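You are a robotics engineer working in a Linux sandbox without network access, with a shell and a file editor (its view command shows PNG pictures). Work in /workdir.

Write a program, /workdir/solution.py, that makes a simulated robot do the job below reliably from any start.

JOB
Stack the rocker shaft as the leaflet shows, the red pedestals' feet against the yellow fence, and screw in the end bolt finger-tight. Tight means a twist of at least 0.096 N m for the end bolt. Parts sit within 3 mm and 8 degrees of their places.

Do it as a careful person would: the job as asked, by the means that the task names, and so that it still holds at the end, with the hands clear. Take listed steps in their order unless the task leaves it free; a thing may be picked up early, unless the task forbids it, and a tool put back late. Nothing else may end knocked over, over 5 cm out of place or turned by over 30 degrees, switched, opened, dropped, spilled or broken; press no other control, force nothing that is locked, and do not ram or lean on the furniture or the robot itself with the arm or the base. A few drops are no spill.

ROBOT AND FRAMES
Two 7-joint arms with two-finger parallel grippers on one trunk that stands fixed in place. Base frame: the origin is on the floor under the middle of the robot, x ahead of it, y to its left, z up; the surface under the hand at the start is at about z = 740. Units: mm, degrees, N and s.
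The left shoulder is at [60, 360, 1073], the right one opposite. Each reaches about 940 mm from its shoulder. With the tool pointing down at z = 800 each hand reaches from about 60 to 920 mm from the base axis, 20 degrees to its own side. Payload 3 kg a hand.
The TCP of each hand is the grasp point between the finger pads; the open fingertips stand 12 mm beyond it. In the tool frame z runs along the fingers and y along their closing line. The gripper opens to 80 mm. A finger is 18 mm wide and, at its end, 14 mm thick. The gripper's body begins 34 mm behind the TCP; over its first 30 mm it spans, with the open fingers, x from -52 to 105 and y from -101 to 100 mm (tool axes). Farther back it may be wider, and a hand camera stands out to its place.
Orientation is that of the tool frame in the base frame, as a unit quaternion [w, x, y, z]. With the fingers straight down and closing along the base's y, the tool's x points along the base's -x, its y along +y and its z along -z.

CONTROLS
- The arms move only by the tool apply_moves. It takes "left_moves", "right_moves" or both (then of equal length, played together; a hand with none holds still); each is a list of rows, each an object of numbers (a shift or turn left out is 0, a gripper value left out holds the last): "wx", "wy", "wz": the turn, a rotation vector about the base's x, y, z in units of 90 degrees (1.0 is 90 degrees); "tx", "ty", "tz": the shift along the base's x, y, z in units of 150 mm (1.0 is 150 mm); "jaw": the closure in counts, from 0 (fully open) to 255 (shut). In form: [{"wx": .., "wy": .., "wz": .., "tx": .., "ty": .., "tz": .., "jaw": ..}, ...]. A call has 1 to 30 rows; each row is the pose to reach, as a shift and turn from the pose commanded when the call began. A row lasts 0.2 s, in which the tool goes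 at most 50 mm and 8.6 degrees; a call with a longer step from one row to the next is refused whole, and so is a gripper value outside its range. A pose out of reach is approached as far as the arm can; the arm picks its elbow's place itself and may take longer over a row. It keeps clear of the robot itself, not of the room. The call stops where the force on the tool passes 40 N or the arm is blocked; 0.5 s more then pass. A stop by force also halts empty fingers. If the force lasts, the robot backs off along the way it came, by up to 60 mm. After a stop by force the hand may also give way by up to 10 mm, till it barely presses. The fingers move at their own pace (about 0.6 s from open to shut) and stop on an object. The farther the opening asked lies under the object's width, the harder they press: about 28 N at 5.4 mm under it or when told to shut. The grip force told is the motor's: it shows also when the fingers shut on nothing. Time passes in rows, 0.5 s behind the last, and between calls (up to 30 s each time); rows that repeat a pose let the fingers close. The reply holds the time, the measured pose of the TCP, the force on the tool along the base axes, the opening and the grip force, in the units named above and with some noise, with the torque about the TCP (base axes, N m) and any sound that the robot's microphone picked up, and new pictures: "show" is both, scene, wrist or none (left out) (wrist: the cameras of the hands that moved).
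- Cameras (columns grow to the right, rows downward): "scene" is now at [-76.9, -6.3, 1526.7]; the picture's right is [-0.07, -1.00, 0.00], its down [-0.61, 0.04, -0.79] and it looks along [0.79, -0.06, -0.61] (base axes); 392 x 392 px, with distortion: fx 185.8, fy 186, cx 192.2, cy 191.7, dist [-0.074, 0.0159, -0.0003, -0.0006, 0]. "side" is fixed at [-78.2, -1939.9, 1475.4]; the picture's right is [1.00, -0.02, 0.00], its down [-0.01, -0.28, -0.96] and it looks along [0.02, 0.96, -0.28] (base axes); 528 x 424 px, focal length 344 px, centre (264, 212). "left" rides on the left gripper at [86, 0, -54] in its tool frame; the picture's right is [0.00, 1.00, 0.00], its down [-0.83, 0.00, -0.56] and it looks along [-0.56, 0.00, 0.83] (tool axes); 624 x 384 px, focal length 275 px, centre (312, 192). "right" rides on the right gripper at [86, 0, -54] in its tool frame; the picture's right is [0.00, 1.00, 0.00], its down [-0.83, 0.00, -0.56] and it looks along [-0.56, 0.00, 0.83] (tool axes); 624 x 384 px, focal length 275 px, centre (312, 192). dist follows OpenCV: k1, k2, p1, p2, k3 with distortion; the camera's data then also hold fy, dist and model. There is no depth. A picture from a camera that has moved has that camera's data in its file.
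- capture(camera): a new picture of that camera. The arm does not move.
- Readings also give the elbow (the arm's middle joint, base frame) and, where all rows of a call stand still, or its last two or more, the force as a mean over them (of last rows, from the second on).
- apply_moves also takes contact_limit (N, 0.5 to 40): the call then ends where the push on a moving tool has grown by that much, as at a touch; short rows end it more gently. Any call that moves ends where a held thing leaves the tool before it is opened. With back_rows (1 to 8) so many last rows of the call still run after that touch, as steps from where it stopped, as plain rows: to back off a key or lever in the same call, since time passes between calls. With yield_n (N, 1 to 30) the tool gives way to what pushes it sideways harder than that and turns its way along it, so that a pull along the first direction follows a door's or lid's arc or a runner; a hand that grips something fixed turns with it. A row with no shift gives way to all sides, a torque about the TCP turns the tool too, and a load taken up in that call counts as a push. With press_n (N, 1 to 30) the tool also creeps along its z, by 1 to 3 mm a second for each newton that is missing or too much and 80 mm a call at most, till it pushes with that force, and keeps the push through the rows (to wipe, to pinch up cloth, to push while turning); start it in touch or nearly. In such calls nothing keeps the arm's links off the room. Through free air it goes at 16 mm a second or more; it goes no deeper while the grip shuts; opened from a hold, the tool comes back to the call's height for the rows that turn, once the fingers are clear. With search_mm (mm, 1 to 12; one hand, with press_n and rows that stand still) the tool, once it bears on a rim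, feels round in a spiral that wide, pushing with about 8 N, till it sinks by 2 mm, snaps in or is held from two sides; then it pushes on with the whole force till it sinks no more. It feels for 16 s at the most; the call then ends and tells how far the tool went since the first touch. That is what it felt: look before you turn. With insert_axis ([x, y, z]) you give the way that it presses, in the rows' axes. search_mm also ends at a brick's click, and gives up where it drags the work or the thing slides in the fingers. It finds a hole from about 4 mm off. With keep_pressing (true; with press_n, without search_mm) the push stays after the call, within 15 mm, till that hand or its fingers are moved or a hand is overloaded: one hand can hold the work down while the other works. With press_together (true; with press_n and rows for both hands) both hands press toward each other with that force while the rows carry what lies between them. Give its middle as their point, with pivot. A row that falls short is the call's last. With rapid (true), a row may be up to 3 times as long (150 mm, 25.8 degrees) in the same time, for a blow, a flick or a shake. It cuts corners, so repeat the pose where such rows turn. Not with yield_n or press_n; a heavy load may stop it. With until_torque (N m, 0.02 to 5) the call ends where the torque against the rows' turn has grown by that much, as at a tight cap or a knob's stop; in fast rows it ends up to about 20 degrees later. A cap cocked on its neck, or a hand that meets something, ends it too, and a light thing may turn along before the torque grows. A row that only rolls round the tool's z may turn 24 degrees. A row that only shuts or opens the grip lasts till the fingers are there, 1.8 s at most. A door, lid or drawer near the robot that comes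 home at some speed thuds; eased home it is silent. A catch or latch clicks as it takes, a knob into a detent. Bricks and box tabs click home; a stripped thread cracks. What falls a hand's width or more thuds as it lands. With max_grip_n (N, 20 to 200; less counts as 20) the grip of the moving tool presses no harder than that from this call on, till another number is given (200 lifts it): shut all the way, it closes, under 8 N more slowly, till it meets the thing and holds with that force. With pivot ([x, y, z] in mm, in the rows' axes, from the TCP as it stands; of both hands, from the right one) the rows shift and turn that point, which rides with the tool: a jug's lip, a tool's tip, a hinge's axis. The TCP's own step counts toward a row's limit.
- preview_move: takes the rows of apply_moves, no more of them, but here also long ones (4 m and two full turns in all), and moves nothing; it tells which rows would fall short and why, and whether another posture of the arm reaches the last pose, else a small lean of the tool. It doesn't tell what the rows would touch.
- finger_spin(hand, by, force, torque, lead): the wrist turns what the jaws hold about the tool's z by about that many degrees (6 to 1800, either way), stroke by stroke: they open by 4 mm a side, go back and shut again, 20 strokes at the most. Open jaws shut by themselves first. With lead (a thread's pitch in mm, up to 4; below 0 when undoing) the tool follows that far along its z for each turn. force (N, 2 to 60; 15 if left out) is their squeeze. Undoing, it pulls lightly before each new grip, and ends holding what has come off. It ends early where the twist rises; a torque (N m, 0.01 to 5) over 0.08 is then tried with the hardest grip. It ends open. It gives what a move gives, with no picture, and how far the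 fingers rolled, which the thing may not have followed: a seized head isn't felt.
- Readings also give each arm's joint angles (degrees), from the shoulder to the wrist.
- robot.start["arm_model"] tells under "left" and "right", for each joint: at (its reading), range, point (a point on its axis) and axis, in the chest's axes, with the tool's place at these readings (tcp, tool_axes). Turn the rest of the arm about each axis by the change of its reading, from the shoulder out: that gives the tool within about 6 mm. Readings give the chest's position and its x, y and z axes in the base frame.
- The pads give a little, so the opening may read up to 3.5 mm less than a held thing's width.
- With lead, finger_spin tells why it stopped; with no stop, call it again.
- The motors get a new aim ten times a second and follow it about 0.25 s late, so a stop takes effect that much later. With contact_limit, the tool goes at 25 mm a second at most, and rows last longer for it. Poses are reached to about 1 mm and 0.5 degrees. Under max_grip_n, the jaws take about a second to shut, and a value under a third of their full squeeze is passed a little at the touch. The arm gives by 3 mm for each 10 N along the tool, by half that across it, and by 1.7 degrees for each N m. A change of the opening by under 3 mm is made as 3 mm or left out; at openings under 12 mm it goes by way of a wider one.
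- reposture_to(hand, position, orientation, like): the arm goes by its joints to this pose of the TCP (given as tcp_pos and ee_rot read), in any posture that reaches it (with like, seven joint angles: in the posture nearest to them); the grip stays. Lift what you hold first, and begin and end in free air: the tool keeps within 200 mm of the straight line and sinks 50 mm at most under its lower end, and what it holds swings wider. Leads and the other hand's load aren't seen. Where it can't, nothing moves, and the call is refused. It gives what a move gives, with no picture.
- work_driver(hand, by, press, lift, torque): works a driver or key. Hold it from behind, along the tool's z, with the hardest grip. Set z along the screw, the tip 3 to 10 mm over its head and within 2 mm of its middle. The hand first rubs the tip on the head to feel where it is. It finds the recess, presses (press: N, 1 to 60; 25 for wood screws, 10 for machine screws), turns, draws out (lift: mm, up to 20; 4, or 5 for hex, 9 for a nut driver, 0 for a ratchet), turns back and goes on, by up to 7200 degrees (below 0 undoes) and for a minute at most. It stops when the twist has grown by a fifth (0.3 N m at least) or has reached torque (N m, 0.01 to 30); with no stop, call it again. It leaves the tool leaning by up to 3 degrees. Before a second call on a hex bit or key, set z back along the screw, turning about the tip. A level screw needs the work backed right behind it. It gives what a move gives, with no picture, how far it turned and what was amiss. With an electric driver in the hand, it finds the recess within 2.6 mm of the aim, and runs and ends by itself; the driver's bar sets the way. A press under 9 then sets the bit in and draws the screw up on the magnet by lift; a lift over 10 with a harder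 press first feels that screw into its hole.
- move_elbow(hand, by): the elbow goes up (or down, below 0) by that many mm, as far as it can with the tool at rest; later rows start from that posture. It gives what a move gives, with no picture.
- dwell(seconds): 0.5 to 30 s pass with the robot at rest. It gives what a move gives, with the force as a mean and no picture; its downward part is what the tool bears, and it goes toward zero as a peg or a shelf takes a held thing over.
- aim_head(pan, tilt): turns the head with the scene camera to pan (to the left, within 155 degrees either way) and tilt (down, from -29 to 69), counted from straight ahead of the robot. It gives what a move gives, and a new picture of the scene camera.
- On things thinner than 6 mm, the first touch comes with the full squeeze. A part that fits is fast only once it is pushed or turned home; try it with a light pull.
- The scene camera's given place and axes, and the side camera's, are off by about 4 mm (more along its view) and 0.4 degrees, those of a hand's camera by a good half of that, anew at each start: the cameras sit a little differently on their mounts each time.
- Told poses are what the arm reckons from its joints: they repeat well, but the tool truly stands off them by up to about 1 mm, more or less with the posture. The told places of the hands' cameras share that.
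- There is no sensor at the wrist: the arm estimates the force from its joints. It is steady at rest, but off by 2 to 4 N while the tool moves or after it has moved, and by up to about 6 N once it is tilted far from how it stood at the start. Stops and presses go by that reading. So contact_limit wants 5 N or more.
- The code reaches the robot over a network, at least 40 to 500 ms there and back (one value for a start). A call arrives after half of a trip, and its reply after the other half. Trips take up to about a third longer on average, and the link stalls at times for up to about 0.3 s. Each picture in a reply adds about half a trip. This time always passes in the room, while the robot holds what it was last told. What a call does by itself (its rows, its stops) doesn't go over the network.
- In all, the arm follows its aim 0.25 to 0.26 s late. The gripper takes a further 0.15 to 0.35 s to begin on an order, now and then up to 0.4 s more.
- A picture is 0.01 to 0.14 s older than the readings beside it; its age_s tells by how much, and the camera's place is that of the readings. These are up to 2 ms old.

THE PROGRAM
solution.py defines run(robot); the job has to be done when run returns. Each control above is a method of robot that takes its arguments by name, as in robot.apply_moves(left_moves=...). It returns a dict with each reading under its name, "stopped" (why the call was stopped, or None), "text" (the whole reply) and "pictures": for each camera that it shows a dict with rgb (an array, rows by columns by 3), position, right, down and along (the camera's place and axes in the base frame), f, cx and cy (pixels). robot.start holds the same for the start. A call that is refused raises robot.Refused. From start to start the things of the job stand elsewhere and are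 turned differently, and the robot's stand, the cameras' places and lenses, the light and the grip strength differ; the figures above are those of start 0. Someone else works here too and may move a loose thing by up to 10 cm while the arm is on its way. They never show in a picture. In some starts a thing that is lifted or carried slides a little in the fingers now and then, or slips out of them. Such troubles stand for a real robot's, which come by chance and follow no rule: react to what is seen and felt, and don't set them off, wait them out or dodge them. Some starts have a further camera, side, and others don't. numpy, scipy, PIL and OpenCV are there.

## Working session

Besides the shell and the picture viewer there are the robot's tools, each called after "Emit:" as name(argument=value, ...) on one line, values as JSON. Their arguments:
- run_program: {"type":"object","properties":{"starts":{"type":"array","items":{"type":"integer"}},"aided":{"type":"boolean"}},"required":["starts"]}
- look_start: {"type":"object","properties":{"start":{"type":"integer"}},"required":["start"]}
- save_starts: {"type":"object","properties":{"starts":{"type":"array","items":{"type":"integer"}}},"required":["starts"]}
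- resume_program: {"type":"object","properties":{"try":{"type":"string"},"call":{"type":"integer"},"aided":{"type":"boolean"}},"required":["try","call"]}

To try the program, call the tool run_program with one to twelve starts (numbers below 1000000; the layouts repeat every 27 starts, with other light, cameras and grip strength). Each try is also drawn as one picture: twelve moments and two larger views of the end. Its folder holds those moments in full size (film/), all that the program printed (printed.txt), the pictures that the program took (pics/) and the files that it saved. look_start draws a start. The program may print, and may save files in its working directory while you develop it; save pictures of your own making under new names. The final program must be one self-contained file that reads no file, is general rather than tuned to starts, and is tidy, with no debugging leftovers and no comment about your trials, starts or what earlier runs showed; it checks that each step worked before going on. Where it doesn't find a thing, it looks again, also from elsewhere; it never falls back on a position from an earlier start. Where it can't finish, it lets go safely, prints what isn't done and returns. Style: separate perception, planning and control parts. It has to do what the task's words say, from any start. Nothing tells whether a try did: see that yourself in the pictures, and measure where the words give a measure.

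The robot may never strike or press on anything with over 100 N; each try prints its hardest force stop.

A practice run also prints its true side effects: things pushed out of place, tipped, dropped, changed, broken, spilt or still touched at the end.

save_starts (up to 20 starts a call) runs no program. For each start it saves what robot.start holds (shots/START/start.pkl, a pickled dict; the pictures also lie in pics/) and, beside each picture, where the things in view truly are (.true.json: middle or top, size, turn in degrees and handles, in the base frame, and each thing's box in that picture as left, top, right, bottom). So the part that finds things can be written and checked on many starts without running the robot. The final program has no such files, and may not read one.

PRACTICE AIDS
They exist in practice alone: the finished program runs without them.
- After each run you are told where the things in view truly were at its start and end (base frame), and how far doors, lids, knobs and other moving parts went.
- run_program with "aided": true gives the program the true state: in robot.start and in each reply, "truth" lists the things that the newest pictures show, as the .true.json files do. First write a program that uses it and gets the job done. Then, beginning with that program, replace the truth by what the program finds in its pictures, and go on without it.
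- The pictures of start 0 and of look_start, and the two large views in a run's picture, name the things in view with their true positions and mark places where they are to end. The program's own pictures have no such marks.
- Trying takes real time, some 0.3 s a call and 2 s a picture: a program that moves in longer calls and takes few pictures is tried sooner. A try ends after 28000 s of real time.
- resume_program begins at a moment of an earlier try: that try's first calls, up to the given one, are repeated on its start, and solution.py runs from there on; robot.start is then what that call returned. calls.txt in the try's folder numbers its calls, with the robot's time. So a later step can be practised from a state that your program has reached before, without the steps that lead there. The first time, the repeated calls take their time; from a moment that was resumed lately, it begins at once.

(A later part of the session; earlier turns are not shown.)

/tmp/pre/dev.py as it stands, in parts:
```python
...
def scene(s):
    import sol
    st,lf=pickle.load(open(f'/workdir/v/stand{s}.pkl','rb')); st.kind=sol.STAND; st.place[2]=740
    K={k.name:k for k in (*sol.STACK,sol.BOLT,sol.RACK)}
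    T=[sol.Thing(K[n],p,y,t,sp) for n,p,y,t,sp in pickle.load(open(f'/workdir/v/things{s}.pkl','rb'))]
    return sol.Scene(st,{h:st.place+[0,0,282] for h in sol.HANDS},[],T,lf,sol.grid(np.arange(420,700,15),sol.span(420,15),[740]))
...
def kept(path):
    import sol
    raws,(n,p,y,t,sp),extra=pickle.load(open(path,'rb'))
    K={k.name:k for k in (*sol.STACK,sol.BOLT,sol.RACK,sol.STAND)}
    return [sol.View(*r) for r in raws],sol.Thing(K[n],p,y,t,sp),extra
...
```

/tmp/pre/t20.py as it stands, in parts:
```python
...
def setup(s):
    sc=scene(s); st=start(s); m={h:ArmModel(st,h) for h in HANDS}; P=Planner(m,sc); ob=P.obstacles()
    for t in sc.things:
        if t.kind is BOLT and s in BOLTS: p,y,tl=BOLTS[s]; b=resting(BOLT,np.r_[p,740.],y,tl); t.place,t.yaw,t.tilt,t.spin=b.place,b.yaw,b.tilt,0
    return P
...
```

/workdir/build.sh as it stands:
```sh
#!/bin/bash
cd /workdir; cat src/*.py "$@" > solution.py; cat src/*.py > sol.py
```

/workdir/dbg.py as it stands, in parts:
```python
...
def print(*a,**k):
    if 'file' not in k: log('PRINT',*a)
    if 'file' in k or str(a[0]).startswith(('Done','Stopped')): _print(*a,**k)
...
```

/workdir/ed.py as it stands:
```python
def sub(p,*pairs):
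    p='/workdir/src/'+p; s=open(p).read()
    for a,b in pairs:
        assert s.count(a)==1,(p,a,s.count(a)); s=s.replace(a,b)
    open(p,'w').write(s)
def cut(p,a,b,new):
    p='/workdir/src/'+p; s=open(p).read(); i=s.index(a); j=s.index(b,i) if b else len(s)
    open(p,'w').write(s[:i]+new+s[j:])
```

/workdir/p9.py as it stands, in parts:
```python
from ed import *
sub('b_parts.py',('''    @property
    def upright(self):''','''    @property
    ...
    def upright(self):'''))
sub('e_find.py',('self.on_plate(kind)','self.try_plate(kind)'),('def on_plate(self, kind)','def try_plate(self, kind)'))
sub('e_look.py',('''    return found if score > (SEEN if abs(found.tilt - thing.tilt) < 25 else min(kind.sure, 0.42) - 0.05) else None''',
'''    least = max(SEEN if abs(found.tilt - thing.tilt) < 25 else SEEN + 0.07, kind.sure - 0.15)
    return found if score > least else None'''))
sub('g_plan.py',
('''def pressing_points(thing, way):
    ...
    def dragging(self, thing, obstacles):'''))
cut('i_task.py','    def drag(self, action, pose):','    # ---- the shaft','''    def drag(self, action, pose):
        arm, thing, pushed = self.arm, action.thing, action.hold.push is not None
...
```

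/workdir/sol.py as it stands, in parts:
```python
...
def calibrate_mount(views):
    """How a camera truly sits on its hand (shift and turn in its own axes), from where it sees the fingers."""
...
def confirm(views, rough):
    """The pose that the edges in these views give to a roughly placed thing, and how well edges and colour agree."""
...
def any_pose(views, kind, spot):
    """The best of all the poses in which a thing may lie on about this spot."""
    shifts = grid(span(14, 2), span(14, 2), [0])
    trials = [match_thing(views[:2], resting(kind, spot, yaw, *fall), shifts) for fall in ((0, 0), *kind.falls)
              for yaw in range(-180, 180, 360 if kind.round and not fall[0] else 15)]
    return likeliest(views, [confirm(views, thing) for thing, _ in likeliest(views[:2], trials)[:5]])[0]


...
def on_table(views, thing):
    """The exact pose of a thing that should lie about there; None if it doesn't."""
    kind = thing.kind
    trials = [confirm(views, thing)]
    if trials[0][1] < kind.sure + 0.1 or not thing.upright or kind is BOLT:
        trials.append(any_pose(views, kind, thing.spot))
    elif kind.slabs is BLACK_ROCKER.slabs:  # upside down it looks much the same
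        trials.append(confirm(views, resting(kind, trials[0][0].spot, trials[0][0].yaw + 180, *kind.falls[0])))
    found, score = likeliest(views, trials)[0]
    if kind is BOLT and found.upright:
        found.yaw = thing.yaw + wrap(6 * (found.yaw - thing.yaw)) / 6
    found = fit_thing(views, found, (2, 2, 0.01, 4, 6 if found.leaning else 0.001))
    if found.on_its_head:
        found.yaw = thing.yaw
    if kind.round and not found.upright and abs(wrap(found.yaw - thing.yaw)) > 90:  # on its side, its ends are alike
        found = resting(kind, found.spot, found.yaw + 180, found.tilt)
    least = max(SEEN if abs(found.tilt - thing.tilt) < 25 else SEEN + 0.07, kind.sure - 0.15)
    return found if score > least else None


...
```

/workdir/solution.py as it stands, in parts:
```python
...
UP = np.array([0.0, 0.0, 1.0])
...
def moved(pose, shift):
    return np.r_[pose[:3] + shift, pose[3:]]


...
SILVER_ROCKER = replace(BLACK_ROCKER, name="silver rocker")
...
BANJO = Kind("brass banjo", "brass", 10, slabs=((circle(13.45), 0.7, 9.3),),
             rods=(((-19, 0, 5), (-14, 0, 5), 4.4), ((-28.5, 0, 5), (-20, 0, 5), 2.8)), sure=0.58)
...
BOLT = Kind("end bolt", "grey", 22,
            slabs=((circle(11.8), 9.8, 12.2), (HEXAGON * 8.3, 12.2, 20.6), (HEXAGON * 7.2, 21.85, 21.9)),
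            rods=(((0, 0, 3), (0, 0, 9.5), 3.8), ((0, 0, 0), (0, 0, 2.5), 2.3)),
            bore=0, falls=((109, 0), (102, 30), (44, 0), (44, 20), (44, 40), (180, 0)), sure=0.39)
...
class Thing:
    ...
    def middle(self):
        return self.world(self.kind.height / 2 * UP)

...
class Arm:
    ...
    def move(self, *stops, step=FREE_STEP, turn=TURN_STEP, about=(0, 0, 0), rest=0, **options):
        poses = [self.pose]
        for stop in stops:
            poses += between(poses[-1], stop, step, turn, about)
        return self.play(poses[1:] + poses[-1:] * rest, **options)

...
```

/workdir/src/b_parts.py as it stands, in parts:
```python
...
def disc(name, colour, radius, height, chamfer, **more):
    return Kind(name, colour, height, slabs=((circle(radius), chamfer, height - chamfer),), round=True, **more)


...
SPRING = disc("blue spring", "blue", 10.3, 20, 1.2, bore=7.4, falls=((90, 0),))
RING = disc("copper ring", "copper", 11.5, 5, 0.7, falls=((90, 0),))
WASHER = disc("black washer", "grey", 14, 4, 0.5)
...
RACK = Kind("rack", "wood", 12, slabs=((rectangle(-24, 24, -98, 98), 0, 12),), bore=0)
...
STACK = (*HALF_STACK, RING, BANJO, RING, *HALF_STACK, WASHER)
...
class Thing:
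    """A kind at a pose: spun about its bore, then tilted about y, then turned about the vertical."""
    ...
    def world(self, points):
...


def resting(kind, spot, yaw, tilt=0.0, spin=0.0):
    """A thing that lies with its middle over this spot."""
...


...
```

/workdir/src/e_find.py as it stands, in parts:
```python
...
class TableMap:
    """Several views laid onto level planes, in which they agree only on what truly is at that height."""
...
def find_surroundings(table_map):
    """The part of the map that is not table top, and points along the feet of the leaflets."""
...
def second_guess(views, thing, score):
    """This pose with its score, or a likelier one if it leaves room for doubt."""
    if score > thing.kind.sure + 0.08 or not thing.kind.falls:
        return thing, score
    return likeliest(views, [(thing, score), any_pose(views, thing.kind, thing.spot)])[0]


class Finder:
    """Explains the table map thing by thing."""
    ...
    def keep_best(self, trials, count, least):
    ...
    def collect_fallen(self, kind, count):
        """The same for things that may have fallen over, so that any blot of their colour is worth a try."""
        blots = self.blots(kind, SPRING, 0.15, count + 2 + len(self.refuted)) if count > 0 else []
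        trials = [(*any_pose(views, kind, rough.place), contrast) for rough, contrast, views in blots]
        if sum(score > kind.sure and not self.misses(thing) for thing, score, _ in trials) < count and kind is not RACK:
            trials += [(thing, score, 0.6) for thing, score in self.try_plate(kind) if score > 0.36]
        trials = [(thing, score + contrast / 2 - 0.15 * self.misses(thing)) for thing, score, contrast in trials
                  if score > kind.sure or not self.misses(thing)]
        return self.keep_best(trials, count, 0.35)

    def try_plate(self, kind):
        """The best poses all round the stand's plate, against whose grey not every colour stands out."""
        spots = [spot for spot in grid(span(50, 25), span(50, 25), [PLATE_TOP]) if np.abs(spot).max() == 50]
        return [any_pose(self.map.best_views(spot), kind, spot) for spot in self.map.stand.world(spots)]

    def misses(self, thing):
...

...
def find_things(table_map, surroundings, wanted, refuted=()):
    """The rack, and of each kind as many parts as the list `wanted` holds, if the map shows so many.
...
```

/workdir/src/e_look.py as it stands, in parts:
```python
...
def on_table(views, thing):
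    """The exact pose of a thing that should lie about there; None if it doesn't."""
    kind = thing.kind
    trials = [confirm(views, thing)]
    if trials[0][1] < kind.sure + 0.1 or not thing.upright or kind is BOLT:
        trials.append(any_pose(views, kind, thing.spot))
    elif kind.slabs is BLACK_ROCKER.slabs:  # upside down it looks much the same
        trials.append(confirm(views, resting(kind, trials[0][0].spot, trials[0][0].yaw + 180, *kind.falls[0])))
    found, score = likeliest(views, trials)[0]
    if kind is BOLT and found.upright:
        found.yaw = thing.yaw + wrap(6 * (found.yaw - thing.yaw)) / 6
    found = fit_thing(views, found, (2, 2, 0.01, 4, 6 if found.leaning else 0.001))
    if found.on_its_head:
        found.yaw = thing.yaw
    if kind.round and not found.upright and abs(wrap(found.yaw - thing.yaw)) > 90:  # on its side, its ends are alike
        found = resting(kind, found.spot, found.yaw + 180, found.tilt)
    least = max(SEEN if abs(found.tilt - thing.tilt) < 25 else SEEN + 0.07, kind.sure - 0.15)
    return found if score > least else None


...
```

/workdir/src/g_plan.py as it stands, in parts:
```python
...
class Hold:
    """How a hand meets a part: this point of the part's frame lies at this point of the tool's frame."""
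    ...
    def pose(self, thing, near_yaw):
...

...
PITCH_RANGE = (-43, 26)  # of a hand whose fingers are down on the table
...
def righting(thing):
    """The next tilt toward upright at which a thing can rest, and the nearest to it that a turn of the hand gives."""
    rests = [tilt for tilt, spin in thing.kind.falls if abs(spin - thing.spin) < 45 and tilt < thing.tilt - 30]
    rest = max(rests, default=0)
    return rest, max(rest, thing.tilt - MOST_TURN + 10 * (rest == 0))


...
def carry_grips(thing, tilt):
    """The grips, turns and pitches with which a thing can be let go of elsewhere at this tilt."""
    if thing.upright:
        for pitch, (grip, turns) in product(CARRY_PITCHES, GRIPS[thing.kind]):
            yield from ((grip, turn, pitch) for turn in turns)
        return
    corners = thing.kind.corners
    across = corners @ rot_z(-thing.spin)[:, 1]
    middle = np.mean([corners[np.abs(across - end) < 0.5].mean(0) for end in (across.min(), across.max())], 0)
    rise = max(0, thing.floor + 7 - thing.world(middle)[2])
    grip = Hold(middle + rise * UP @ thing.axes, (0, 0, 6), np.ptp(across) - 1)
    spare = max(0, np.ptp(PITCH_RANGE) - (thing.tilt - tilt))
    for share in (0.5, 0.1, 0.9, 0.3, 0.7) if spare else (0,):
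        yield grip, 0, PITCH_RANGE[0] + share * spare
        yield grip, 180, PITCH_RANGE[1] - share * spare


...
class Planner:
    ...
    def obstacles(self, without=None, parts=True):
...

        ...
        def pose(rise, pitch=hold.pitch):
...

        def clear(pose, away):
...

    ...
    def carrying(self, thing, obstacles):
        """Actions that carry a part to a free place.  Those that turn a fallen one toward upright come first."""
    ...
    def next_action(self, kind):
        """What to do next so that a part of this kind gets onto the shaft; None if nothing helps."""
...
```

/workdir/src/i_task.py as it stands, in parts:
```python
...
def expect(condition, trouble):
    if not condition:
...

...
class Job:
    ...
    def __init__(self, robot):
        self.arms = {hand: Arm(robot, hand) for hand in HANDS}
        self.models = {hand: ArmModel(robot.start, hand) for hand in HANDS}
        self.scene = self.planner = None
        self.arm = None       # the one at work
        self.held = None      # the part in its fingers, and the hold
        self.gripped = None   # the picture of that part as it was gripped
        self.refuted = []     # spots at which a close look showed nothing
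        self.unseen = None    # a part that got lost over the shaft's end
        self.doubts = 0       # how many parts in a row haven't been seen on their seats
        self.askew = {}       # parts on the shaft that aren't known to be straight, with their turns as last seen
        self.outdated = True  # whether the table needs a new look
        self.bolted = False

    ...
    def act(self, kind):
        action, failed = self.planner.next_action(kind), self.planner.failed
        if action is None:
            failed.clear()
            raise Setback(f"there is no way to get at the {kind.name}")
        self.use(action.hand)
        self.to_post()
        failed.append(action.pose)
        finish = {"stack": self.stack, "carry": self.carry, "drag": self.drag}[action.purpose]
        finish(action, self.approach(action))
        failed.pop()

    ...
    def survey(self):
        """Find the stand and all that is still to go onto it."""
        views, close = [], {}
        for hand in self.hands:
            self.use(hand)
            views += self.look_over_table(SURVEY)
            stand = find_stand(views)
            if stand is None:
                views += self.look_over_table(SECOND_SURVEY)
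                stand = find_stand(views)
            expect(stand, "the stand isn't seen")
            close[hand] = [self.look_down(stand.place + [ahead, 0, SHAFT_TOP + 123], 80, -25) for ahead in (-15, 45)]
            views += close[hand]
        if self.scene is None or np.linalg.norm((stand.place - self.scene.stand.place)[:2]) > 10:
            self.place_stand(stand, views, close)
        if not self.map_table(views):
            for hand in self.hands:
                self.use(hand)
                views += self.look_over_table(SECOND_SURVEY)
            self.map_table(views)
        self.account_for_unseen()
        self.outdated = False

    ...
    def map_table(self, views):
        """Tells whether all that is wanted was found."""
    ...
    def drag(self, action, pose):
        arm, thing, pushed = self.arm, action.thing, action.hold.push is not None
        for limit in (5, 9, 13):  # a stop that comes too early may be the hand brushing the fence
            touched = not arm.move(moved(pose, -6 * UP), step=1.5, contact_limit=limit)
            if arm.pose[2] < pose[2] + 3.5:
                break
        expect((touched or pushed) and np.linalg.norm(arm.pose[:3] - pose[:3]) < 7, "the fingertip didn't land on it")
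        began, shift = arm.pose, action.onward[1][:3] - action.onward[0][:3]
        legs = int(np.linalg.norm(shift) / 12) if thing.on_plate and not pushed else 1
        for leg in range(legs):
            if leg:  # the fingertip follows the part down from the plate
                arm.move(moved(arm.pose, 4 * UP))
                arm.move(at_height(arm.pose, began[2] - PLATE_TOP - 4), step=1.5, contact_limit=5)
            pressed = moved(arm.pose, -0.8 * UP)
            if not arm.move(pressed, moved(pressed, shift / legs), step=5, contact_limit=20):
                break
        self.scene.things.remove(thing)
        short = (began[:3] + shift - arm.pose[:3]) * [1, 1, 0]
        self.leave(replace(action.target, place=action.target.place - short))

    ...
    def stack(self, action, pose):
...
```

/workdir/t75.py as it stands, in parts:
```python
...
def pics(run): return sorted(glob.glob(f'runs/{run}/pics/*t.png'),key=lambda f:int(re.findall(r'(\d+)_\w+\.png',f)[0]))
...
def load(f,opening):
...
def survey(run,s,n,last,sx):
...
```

```bash
cd /workdir; export OMP_NUM_THREADS=1; pkill -f t77.py; python - <<'E'
from ed import *
sub('e_find.py',
("""            trials += [(thing, score, 0.6) for thing, score in self.try_plate(kind) if score > 0.36]
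""","""            trials += [(thing, score, 0.6 * (score > kind.sure)) for thing, score in self.try_plate(kind)]
"""))
sub('b_parts.py',("""RING = disc("copper ring", "copper", 11.5, 5, 0.7, falls=((90, 0),))""",
"""RING = disc("copper ring", "copper", 11.5, 5, 0.7, falls=((90, 0), (60, 0), (40, 0)))  # it may lean on the plate"""))
sub('e_look.py',("if kind.round and not found.upright and abs(","if kind.round and found.tilt > 80 and abs("))
sub('g_plan.py',
("    rest = max(rests, default=0)\n","    rest = 0 if thing.kind.round else max(rests, default=0)\n"),
("""    grip = Hold(middle + rise * UP @ thing.axes, (0, 0, 6), np.ptp(across) - 1)
    spare = max(0, np.ptp(PITCH_RANGE) - (thing.tilt - tilt))
    for share in (0.5, 0.1, 0.9, 0.3, 0.7) if spare else (0,):
        yield""","""    spare = max(0, np.ptp(PITCH_RANGE) - (thing.tilt - tilt))
    asides = (0, 5, -5) if thing.kind is RING and thing.tilt < 80 else (0,)  # to keep off what it leans on
    for aside, share in product(asides, (0.5, 0.1, 0.9, 0.3, 0.7) if spare else (0,)):
        grip = Hold(middle + rise * UP @ thing.axes, (aside, 0, 6), np.ptp(across) - 1)
        yield"""))
sub('i_task.py',
("""            failed.clear()
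            raise""","""            failed.clear()
            self.refuted += [thing.spot for thing in self.scene.parts if thing.kind is kind]
            raise"""),
("""        if not self.map_table(views):
            for hand""","""        if not self.map_table(views):
            self.refuted.clear()
            for hand"""),
("""        for limit in (5, 9, 13):  # a stop that comes too early may be the hand brushing the fence
            touched = not arm.move(moved(pose, -6 * UP), step=1.5, contact_limit=limit)
            if arm.pose[2] < pose[2] + 3.5:
                break
        expect((touched or pushed) and np.linalg.norm(arm.pose[:3] - pose[:3]) < 7, "the fingertip didn't land on it")
""","""        leeway = 13 if action.room > 6 and not pushed else 6  # a part that leans on the plate may be higher or lower
        for limit in (5, 9, 13):  # a stop that comes too early may be the hand brushing the fence
            touched = not arm.move(moved(pose, -leeway * UP), step=1.5, contact_limit=limit)
            if arm.pose[2] < pose[2] + leeway - 2.5:
                break
        near = np.linalg.norm(arm.pose[:3] - pose[:3]) < leeway + 1
        expect((touched or pushed) and near, "the fingertip didn't land on it")
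"""),
("""        self.refuted = []     # spots at which a close look showed nothing""","""        self.refuted = []     # spots at which nothing came of a part that seemed to lie there"""))
E
./build.sh; grep -n "refuted" solution.py | cut -c1-140
cat > t79.py <<'E'
from t75 import *
t0=time.time()
P,V,M,sur=survey('044_start306',9,9,590,(710,-100)); print(time.time()-t0)
F={f.split('/')[-1].split('_')[0]:f for f in pics('044_start306')}
t=min((t for t in P.scene.parts if t.kind is RING),key=lambda t:t.place[2])
a=P.next_action(RING); print(a and (a.purpose,a.hand,a.thing.kind.name,a.pose,a.hold.at,a.room,a.target.tilt,a.onward[-1]),time.time()-t0)
for ns,o in ((('520','521'),36),(('563','564'),36),(('553',),36),(('602',),36),(('597',),36)):
    f=on_table([load(F[n],o) for n in ns],t); print(ns,f and (f.middle,round(f.yaw),f.tilt,f.floor),time.time()-t0)
E
cat > t80.py <<'E'
from t20 import *
P=setup(9); sc=P.scene; z=774
for k in STACK[:9]: sc.stack.append(Thing(k,np.r_[sc.stand.place[:2],z],sc.stand.yaw)); z+=k.height
R=[t for t in sc.things if t.kind is RACK]
for xy,yaw,tilt in (((-68,15),180,40),((-67,15),180,40),((-66,-20),180,60),((-20,68),90,40),((-20,-68),-90,40),((-200,100),30,90),((-200,100),30,40)):
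    t0=time.time(); t=resting(RING,sc.stand.world([*xy,0]),yaw,tilt); sc.things=R+[t]
    c=next(P.carrying(t,P.obstacles(t)),None); print(xy,tilt,c and (c.hand,c.pose,c.hold.at,c.target.tilt,c.onward[-1]),round(time.time()-t0),flush=True)
E
(timeout 70 python -u t79.py > v/o1.txt 2>&1 & timeout 60 python -u t80.py > v/o2.txt 2>&1; wait); cat v/o1.txt v/o2.txt | cut -c1-250
```

```text
805:    def __init__(self, table_map, surroundings, refuted):
806:        self.map, self.refuted = table_map, refuted
842:        blots = self.blots(kind, SPRING, 0.15, count + 2 + len(self.refuted)) if count > 0 else []
856:        return sum(np.linalg.norm(thing.spot - spot) < 20 for spot in self.refuted)
887:def find_things(table_map, surroundings, wanted, refuted=()):
890:    Near the `refuted` spots a faint likeness doesn't count."""
891:    finder = Finder(table_map, surroundings, refuted)
1870:        self.refuted = []     # spots at which nothing came of a part that seemed to lie there
1924:            self.refuted += [thing.spot for thing in self.scene.parts if thing.kind is kind]
2014:            self.refuted.clear()
2045:        scene.things = find_things(table_map, surroundings, self.to_do, self.refuted)
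2081:        hidden = dragged or any(np.linalg.norm(spot - thing.spot) < 6 for spot in self.refuted)
2089:                self.refuted.append(thing.spot)
2109:            self.refuted.append(thing.spot)
['576_right.png', '577_right.png', '578_right.png', '579_right.png', '580_right.png', '586_left.png', '587_left.png', '588_left.png', '589_left.png', '590_left.png']
red pedestal [ 726.5 -228.5  749. ] -60 0.0 0.0 740
red pedestal [ 713.  -389.5  749. ] 50 0.0 0.0 740
rack [ 608. -255.  746.] 2 0.0 0.0 740
black washer [ 608.87 -278.48  766.  ] 0 0.0 0.0 764
blue spring [ 573.5 -443.5  750. ] 0 0.0 0.0 740
silver rocker [623.5 135.5 747. ] -2 0.0 0.0 740
black rocker [756.  28. 747.] -132 0.0 0.0 740
silver rocker [ 774.5 -273.   747. ] -177 0.0 0.0 740
black rocker [848. 111. 747.] -12 0.0 0.0 740
copper ring [640.5 -84.5 742.5] 0 0.0 0.0 740
end bolt [ 553.5 -334.   751. ] -46 180 0 740
spots 1961 [ 405. -660.  740.] [855. 420. 740.] leaflets [ 889.5 -660. ] [967.5 402. ]
25.316344738006592
(-68, 15) 40 ('right', array([636.15, -85.36, 755.33,   0.  ,  17.3 ,   0.  ]), array([-4.33,  0.  ,  8.16]), 0.0, array([ 494.16, -165.  ,  755.74,    0.  ,  -22.7 ,    0.  ])) 1
(-67, 15) 40 ('right', array([637.15, -85.36, 755.33,   0.  ,  17.3 ,   0.  ]), array([-4.33,  0.  ,  8.16]), 0.0, array([ 494.16, -165.  ,  755.74,    0.  ,  -22.7 ,    0.  ])) 1
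(-66, -20) 60 None 1
(-20, 68) 40 ('left', array([690.8 , -25.89, 755.33, -90.  ,  17.3 ,   0.  ]), array([-4.33,  0.  ,  8.16]), 0.0, array([510.  , 165.85, 755.74, -90.  , -22.7 ,   0.  ])) 1
(-20, -68) 40 ('right', array([ 690.55, -175.4 ,  755.77,   90.  ,   23.1 ,    0.  ]), array([-3.67,  0.  ,  9.11]), 0.0, array([ 495.  , -165.87,  755.3 ,   90.  ,  -16.9 ,    0.  ])) 1
(-200, 100) 90 ('left', array([ 512.99,    1.12,  757.06, -150.  ,   24.2 ,    0.  ]), array([0., 0., 6.]), 0.0, array([ 507.12,  162.12,  756.12, -135.  ,  -42.8 ,    0.  ])) 0
(-200, 100) 40 ('left', array([ 510.85,   -0.12,  754.82, -150.  ,   -0.1 ,    0.  ]), array([0., 0., 6.]), 0.0, array([ 507.27,  162.27,  756.18, -135.  ,  -40.1 ,    0.  ])) 0
```

```bash
cd /workdir; export OMP_NUM_THREADS=1; cat > t79.py <<'E'
from t75 import *
F={f.split('/')[-1].split('_')[0]:f for f in pics('044_start306')}
for ns in (('576','577','578'),('586','587','588')):
    V=[load(F[n],o) for n,o in zip(ns,(80,14,45))]; V[0].mount_error[:]=calibrate_mount(V)
t=resting(RING,np.array([640.5,-84.5,740]),0); t0=time.time()
for ns,o in ((('520','521'),(80,80)),(('520',),(80,)),(('563','564'),(80,80)),(('553',),(80,)),(('602',),(80,)),(('597',),(80,)),(('587','578','588'),(14,45,45))):
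    V=[load(F[n],q) for n,q in zip(ns,o)]
    a,s=confirm(V,t); b,s2=any_pose(V,RING,t.spot); f=on_table(V,t)
    print(ns,'flat %.2f'%s,'any %.2f'%s2,b.tilt,round(b.yaw),'->',f and (f.middle,round(f.yaw),round(f.tilt),f.floor),round(time.time()-t0),flush=True)
print(RING.sure)
E
cat > t80.py <<'E'
# do rings on pegs / flat stay flat?
from t75 import *
for run in ('044_start323',):
  F={f.split('/')[-1].split('_')[0]:f for f in pics(run)}
  for ns in (('649','650','651'),):
    V=[load(F[n],o) for n,o in zip(ns,(80,14,45))]; V[0].mount_error[:]=calibrate_mount(V)
  for ns,p in ((('580','581'),[605,-225,763.5]),(('580',),[605,-225,763.5]),(('696','697'),[605,-275,763.5]),(('696',),[605,-275,763.5])):
    V=[load(F[n],36) for n in ns]; t=Thing(RING,np.array(p)+[0,0,.5]); a,s=confirm(V,t); b,s2=any_pose(V,RING,t.spot); print(ns,round(s,2),round(s2,2),b.tilt,flush=True)
P,V,M,sur=survey('044_start323',26,14,1126,(710,-100)) if 0 else [0]*4
E
(timeout 70 python -u t79.py > v/o1.txt 2>&1 & timeout 60 python -u t80.py > v/o2.txt 2>&1; wait); cat v/o1.txt v/o2.txt | cut -c1-250
```

```text
('520', '521') flat 0.31 any 0.71 40 -178 -> (array([642.6 , -85.38, 748.83]), -177, 40, 740) 2
('520',) flat 0.46 any 0.72 40 -183 -> (array([642.82, -85.48, 748.83]), -179, 40, 740) 3
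('563', '564') flat 0.41 any 0.75 40 -183 -> (array([642.39, -85.45, 748.83]), -182, 40, 740) 4
('553',) flat 0.45 any 0.76 40 177 -> (array([643.82, -84.68, 748.83]), 182, 40, 740) 5
('602',) flat 0.74 any 0.85 40 111 -> (array([644.04, -87.51, 742.5 ]), 0, 0, 740) 6
('597',) flat 0.47 any 0.74 40 -178 -> (array([642.79, -85.57, 748.83]), -183, 40, 740) 7
('587', '578', '588') flat 0.54 any 0.66 40 177 -> (array([642.02, -87.47, 742.5 ]), 17, 0, 740) 8
0.42
('580', '581') 0.82 0.82 0.0
('580',) 0.82 0.82 0.0
('696', '697') 0.8 0.8 0.0
('696',) 0.78 0.78 0.0
```

```bash
cd /workdir; export OMP_NUM_THREADS=1; python - <<'E'
from ed import *
sub('e_look.py',("or not thing.upright or kind is BOLT:","or not thing.upright or kind in (BOLT, RING):"))
sub('e_find.py',
("    if score > thing.kind.sure + 0.08 or not thing.kind.falls:","    if (score > thing.kind.sure + 0.08 and thing.kind is not RING) or not thing.kind.falls:"))
s=open('src/e_find.py').read()
a=s.index("        trials = [(*any_pose(views, kind, rough.place), contrast)"); b=s.index("    def try_plate")
s=s[:a]+'''        trials = self.rated((*any_pose(views, kind, rough.place), contrast) for rough, contrast, views in blots)
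        if kind is not RACK and sum(rating > 0.55 and not self.misses(thing) for thing, rating in trials) < count:
            trials += self.rated((thing, score, 0.6 * (score > kind.sure)) for thing, score in self.try_plate(kind))
        return self.keep_best(trials, count, 0.35)

    def rated(self, trials):
        """Things with their scores and contrasts, each rated by both and by how often it was missed there."""
        return [(thing, score + contrast / 2 - 0.15 * self.misses(thing)) for thing, score, contrast in trials
                if score > thing.kind.sure or not self.misses(thing)]

'''+s[b:]
open('src/e_find.py','w').write(s)
E
./build.sh; awk 'length>120' solution.py; cat > t80.py <<'E'
from t75 import *
_kb=Finder.keep_best
def kb(self,trials,count,least):
    if least==.35 and trials: print([(t.kind.name,t.middle.round().tolist(),t.tilt,round(float(s),2)) for t,s in sorted(trials,key=lambda q:-q[1])[:4]])
    return _kb(self,trials,count,least)
Finder.keep_best=kb; t0=time.time()
if sys.argv[1]=='a':
    P,V,M,sur=survey('044_start306',9,9,590,(710,-100)); a=P.next_action(RING); print(a.purpose,a.pose,time.time()-t0)
    P,V,M,sur=survey('044_start323',26,14,1126,(710,-100)); a=P.next_action(SILVER_ROCKER); print(a.purpose,a.pose,time.time()-t0)
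else:
  for f in ('runs/042_start285/072_survey.pkl','runs/042_start270/001_survey.pkl'):
    V,st,n=kept(f); M=TableMap(V,st,sum(k.height for k in STACK[:n])); sur,lf=find_surroundings(M); W=[*STACK[n:],BOLT]
    T=find_things(M,sur,W); print(len(T)-1,len(W),[(t.kind.name,t.place.round().tolist(),t.tilt) for t in T if t.kind in (BANJO,RING)],time.time()-t0)
E
(timeout 70 python -u t80.py a > v/o1.txt 2>&1 & timeout 70 python -u t80.py b > v/o2.txt 2>&1; wait); cat v/o1.txt v/o2.txt | grep -v -E "^(red|rack|spots|\[')" | cut -c1-300
```

```text
[('end bolt', [554.0, -334.0, 751.0], 180, 0.88), ('end bolt', [604.0, -273.0, 764.0], 44, 0.46), ('end bolt', [612.0, -324.0, 765.0], 0.0, 0.41), ('end bolt', [611.0, -326.0, 765.0], 0.0, 0.38)]
black washer [ 608.87 -278.48  766.  ] 0 0.0 0.0 764
blue spring [ 573.5 -443.5  750. ] 0 0.0 0.0 740
silver rocker [623.5 135.5 747. ] -2 0.0 0.0 740
black rocker [756.  28. 747.] -132 0.0 0.0 740
silver rocker [ 774.5 -273.   747. ] -177 0.0 0.0 740
black rocker [848. 111. 747.] -12 0.0 0.0 740
copper ring [643.45 -84.58 748.83] -180 40 0 740
end bolt [ 553.5 -334.   751. ] -46 180 0 740
carry [636.89 -84.58 755.33   0.    17.3    0.  ] 23.848626613616943
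[('black rocker', [485.0, 164.0, 753.0], 90, 0.63), ('black rocker', [581.0, -348.0, 767.0], 90, 0.4), ('black rocker', [581.0, -319.0, 767.0], 90, 0.4), ('black rocker', [607.0, -203.0, 767.0], 90, 0.37)]
black washer [ 605.  -322.5  766. ] 0 0.0 0.0 764
black rocker [834.5 135.5 747. ] 12 0.0 0.0 740
end bolt [ 547.  -395.5  751. ] -9 0.0 0.0 740
silver rocker [484.98 164.45 752.57] -4 90 163 740
carry [487.73 168.11 755.83 175.5   24.2    0.  ] 45.85384392738342
[('brass banjo', [668.0, 45.0, 755.0], 0.0, 1.06), ('brass banjo', [668.0, 45.0, 755.0], 0.0, 1.06), ('brass banjo', [669.0, 45.0, 755.0], 0.0, 1.03), ('brass banjo', [613.0, -190.0, 759.0], 0.0, 0.45)]
[('end bolt', [947.0, -600.0, 749.0], 44, 0.71), ('end bolt', [515.0, -261.0, 749.0], 44, 0.57), ('end bolt', [600.0, -266.0, 765.0], 0.0, 0.47), ('end bolt', [788.0, 593.0, 749.0], 44, 0.45)]
11 11 [('copper ring', [594.0, -172.0, 764.0], 0.0), ('brass banjo', [668.0, 45.0, 750.0], 0.0)] 41.50931668281555
19 19 [('copper ring', [605.0, -176.0, 764.0], 0.0), ('copper ring', [605.0, -126.0, 764.0], 0.0), ('brass banjo', [749.0, -236.0, 740.0], 0.0)] 60.137343406677246
```

```bash
cd /workdir; export OMP_NUM_THREADS=1; python - <<'E'
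from ed import *
sub('i_task.py',
("""            self.refuted += [thing.spot for thing in self.scene.parts if thing.kind is kind]
""","""            spots = [thing.spot for thing in self.scene.parts if thing.kind is kind]
            self.refuted = self.refuted + spots if spots else []  # with none left, all get another chance
"""),
("""            self.refuted.clear()
""",""))
E
./build.sh; awk 'length>120' solution.py; python -c "import sol"; python -m pyflakes solution.py 2>/dev/null | head; cmp solution.py sol.py; diff -r src_bak044 src | grep '^[<>]' | cut -c1-135; rm -rf src_bak045; cp -r src src_bak045
```

```text
< RING = disc("copper ring", "copper", 11.5, 5, 0.7, falls=((90, 0),))
> RING = disc("copper ring", "copper", 11.5, 5, 0.7, falls=((90, 0), (60, 0), (40, 0)))  # it may lean on the plate
<     if score > thing.kind.sure + 0.08 or not thing.kind.falls:
>     if (score > thing.kind.sure + 0.08 and thing.kind is not RING) or not thing.kind.falls:
<         trials = [(*any_pose(views, kind, rough.place), contrast) for rough, contrast, views in blots]
<         if sum(score > kind.sure and not self.misses(thing) for thing, score, _ in trials) < count and kind is not RACK:
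<             trials += [(thing, score, 0.6) for thing, score in self.try_plate(kind) if score > 0.36]
<         trials = [(thing, score + contrast / 2 - 0.15 * self.misses(thing)) for thing, score, contrast in trials
<                   if score > kind.sure or not self.misses(thing)]
>         trials = self.rated((*any_pose(views, kind, rough.place), contrast) for rough, contrast, views in blots)
>         if kind is not RACK and sum(rating > 0.55 and not self.misses(thing) for thing, rating in trials) < count:
>             trials += self.rated((thing, score, 0.6 * (score > kind.sure)) for thing, score in self.try_plate(kind))
> 
>     def rated(self, trials):
>         """Things with their scores and contrasts, each rated by both and by how often it was missed there."""
>         return [(thing, score + contrast / 2 - 0.15 * self.misses(thing)) for thing, score, contrast in trials
>                 if score > thing.kind.sure or not self.misses(thing)]
<     if trials[0][1] < kind.sure + 0.1 or not thing.upright or kind is BOLT:
>     if trials[0][1] < kind.sure + 0.1 or not thing.upright or kind in (BOLT, RING):
<     if kind.round and not found.upright and abs(wrap(found.yaw - thing.yaw)) > 90:  # on its side, its ends are alike
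>     if kind.round and found.tilt > 80 and abs(wrap(found.yaw - thing.yaw)) > 90:  # on its side, its ends are alike
<     rest = max(rests, default=0)
>     rest = 0 if thing.kind.round else max(rests, default=0)
<     grip = Hold(middle + rise * UP @ thing.axes, (0, 0, 6), np.ptp(across) - 1)
<     for share in (0.5, 0.1, 0.9, 0.3, 0.7) if spare else (0,):
>     asides = (0, 5, -5) if thing.kind is RING and thing.tilt < 80 else (0,)  # to keep off what it leans on
>     for aside, share in product(asides, (0.5, 0.1, 0.9, 0.3, 0.7) if spare else (0,)):
>         grip = Hold(middle + rise * UP @ thing.axes, (aside, 0, 6), np.ptp(across) - 1)
<         self.refuted = []     # spots at which a close look showed nothing
>         self.refuted = []     # spots at which nothing came of a part that seemed to lie there
>             spots = [thing.spot for thing in self.scene.parts if thing.kind is kind]
>             self.refuted = self.refuted + spots if spots else []  # with none left, all get another chance
>         leeway = 13 if action.room > 6 and not pushed else 6  # a part that leans on the plate may be higher or lower
<             touched = not arm.move(moved(pose, -6 * UP), step=1.5, contact_limit=limit)
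<             if arm.pose[2] < pose[2] + 3.5:
>             touched = not arm.move(moved(pose, -leeway * UP), step=1.5, contact_limit=limit)
>             if arm.pose[2] < pose[2] + leeway - 2.5:
<         expect((touched or pushed) and np.linalg.norm(arm.pose[:3] - pose[:3]) < 7, "the fingertip didn't land on it")
>         near = np.linalg.norm(arm.pose[:3] - pose[:3]) < leeway + 1
>         expect((touched or pushed) and near, "the fingertip didn't land on it")
```

```bash
cd /workdir; export OMP_NUM_THREADS=1; python - <<'E'
from ed import *
sub('e_look.py',("    if found.on_its_head:\n","    if found.on_its_head or (kind.round and found.upright):\n"))
E
./build.sh; cat > t81.py <<'E'
from t75 import *
F={f.split('/')[-1].split('_')[0]:f for f in pics('044_start323')}
V=[load(F[n],o) for n,o in zip(('649','650','651'),(80,14,45))]; V[0].mount_error[:]=calibrate_mount(V)
for ns,p in ((('580','581'),[605,-225,764.]),(('696',),[605,-275,764.])):
    f=on_table([load(F[n],36) for n in ns],Thing(RING,np.array(p),7.)); print(f.place,f.yaw,f.tilt,f.spin,f.floor)
E
timeout 30 python t81.py; cmp solution.py sol.py; rm -rf src_bak045; cp -r src src_bak045
```

```text
[ 604.4  -224.48  764.  ] 7.0 0.0 1.8391638496275317e-07 764
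[ 604.68 -274.66  764.  ] 7.0 0.0 -3.140921140059873e-07 764
```

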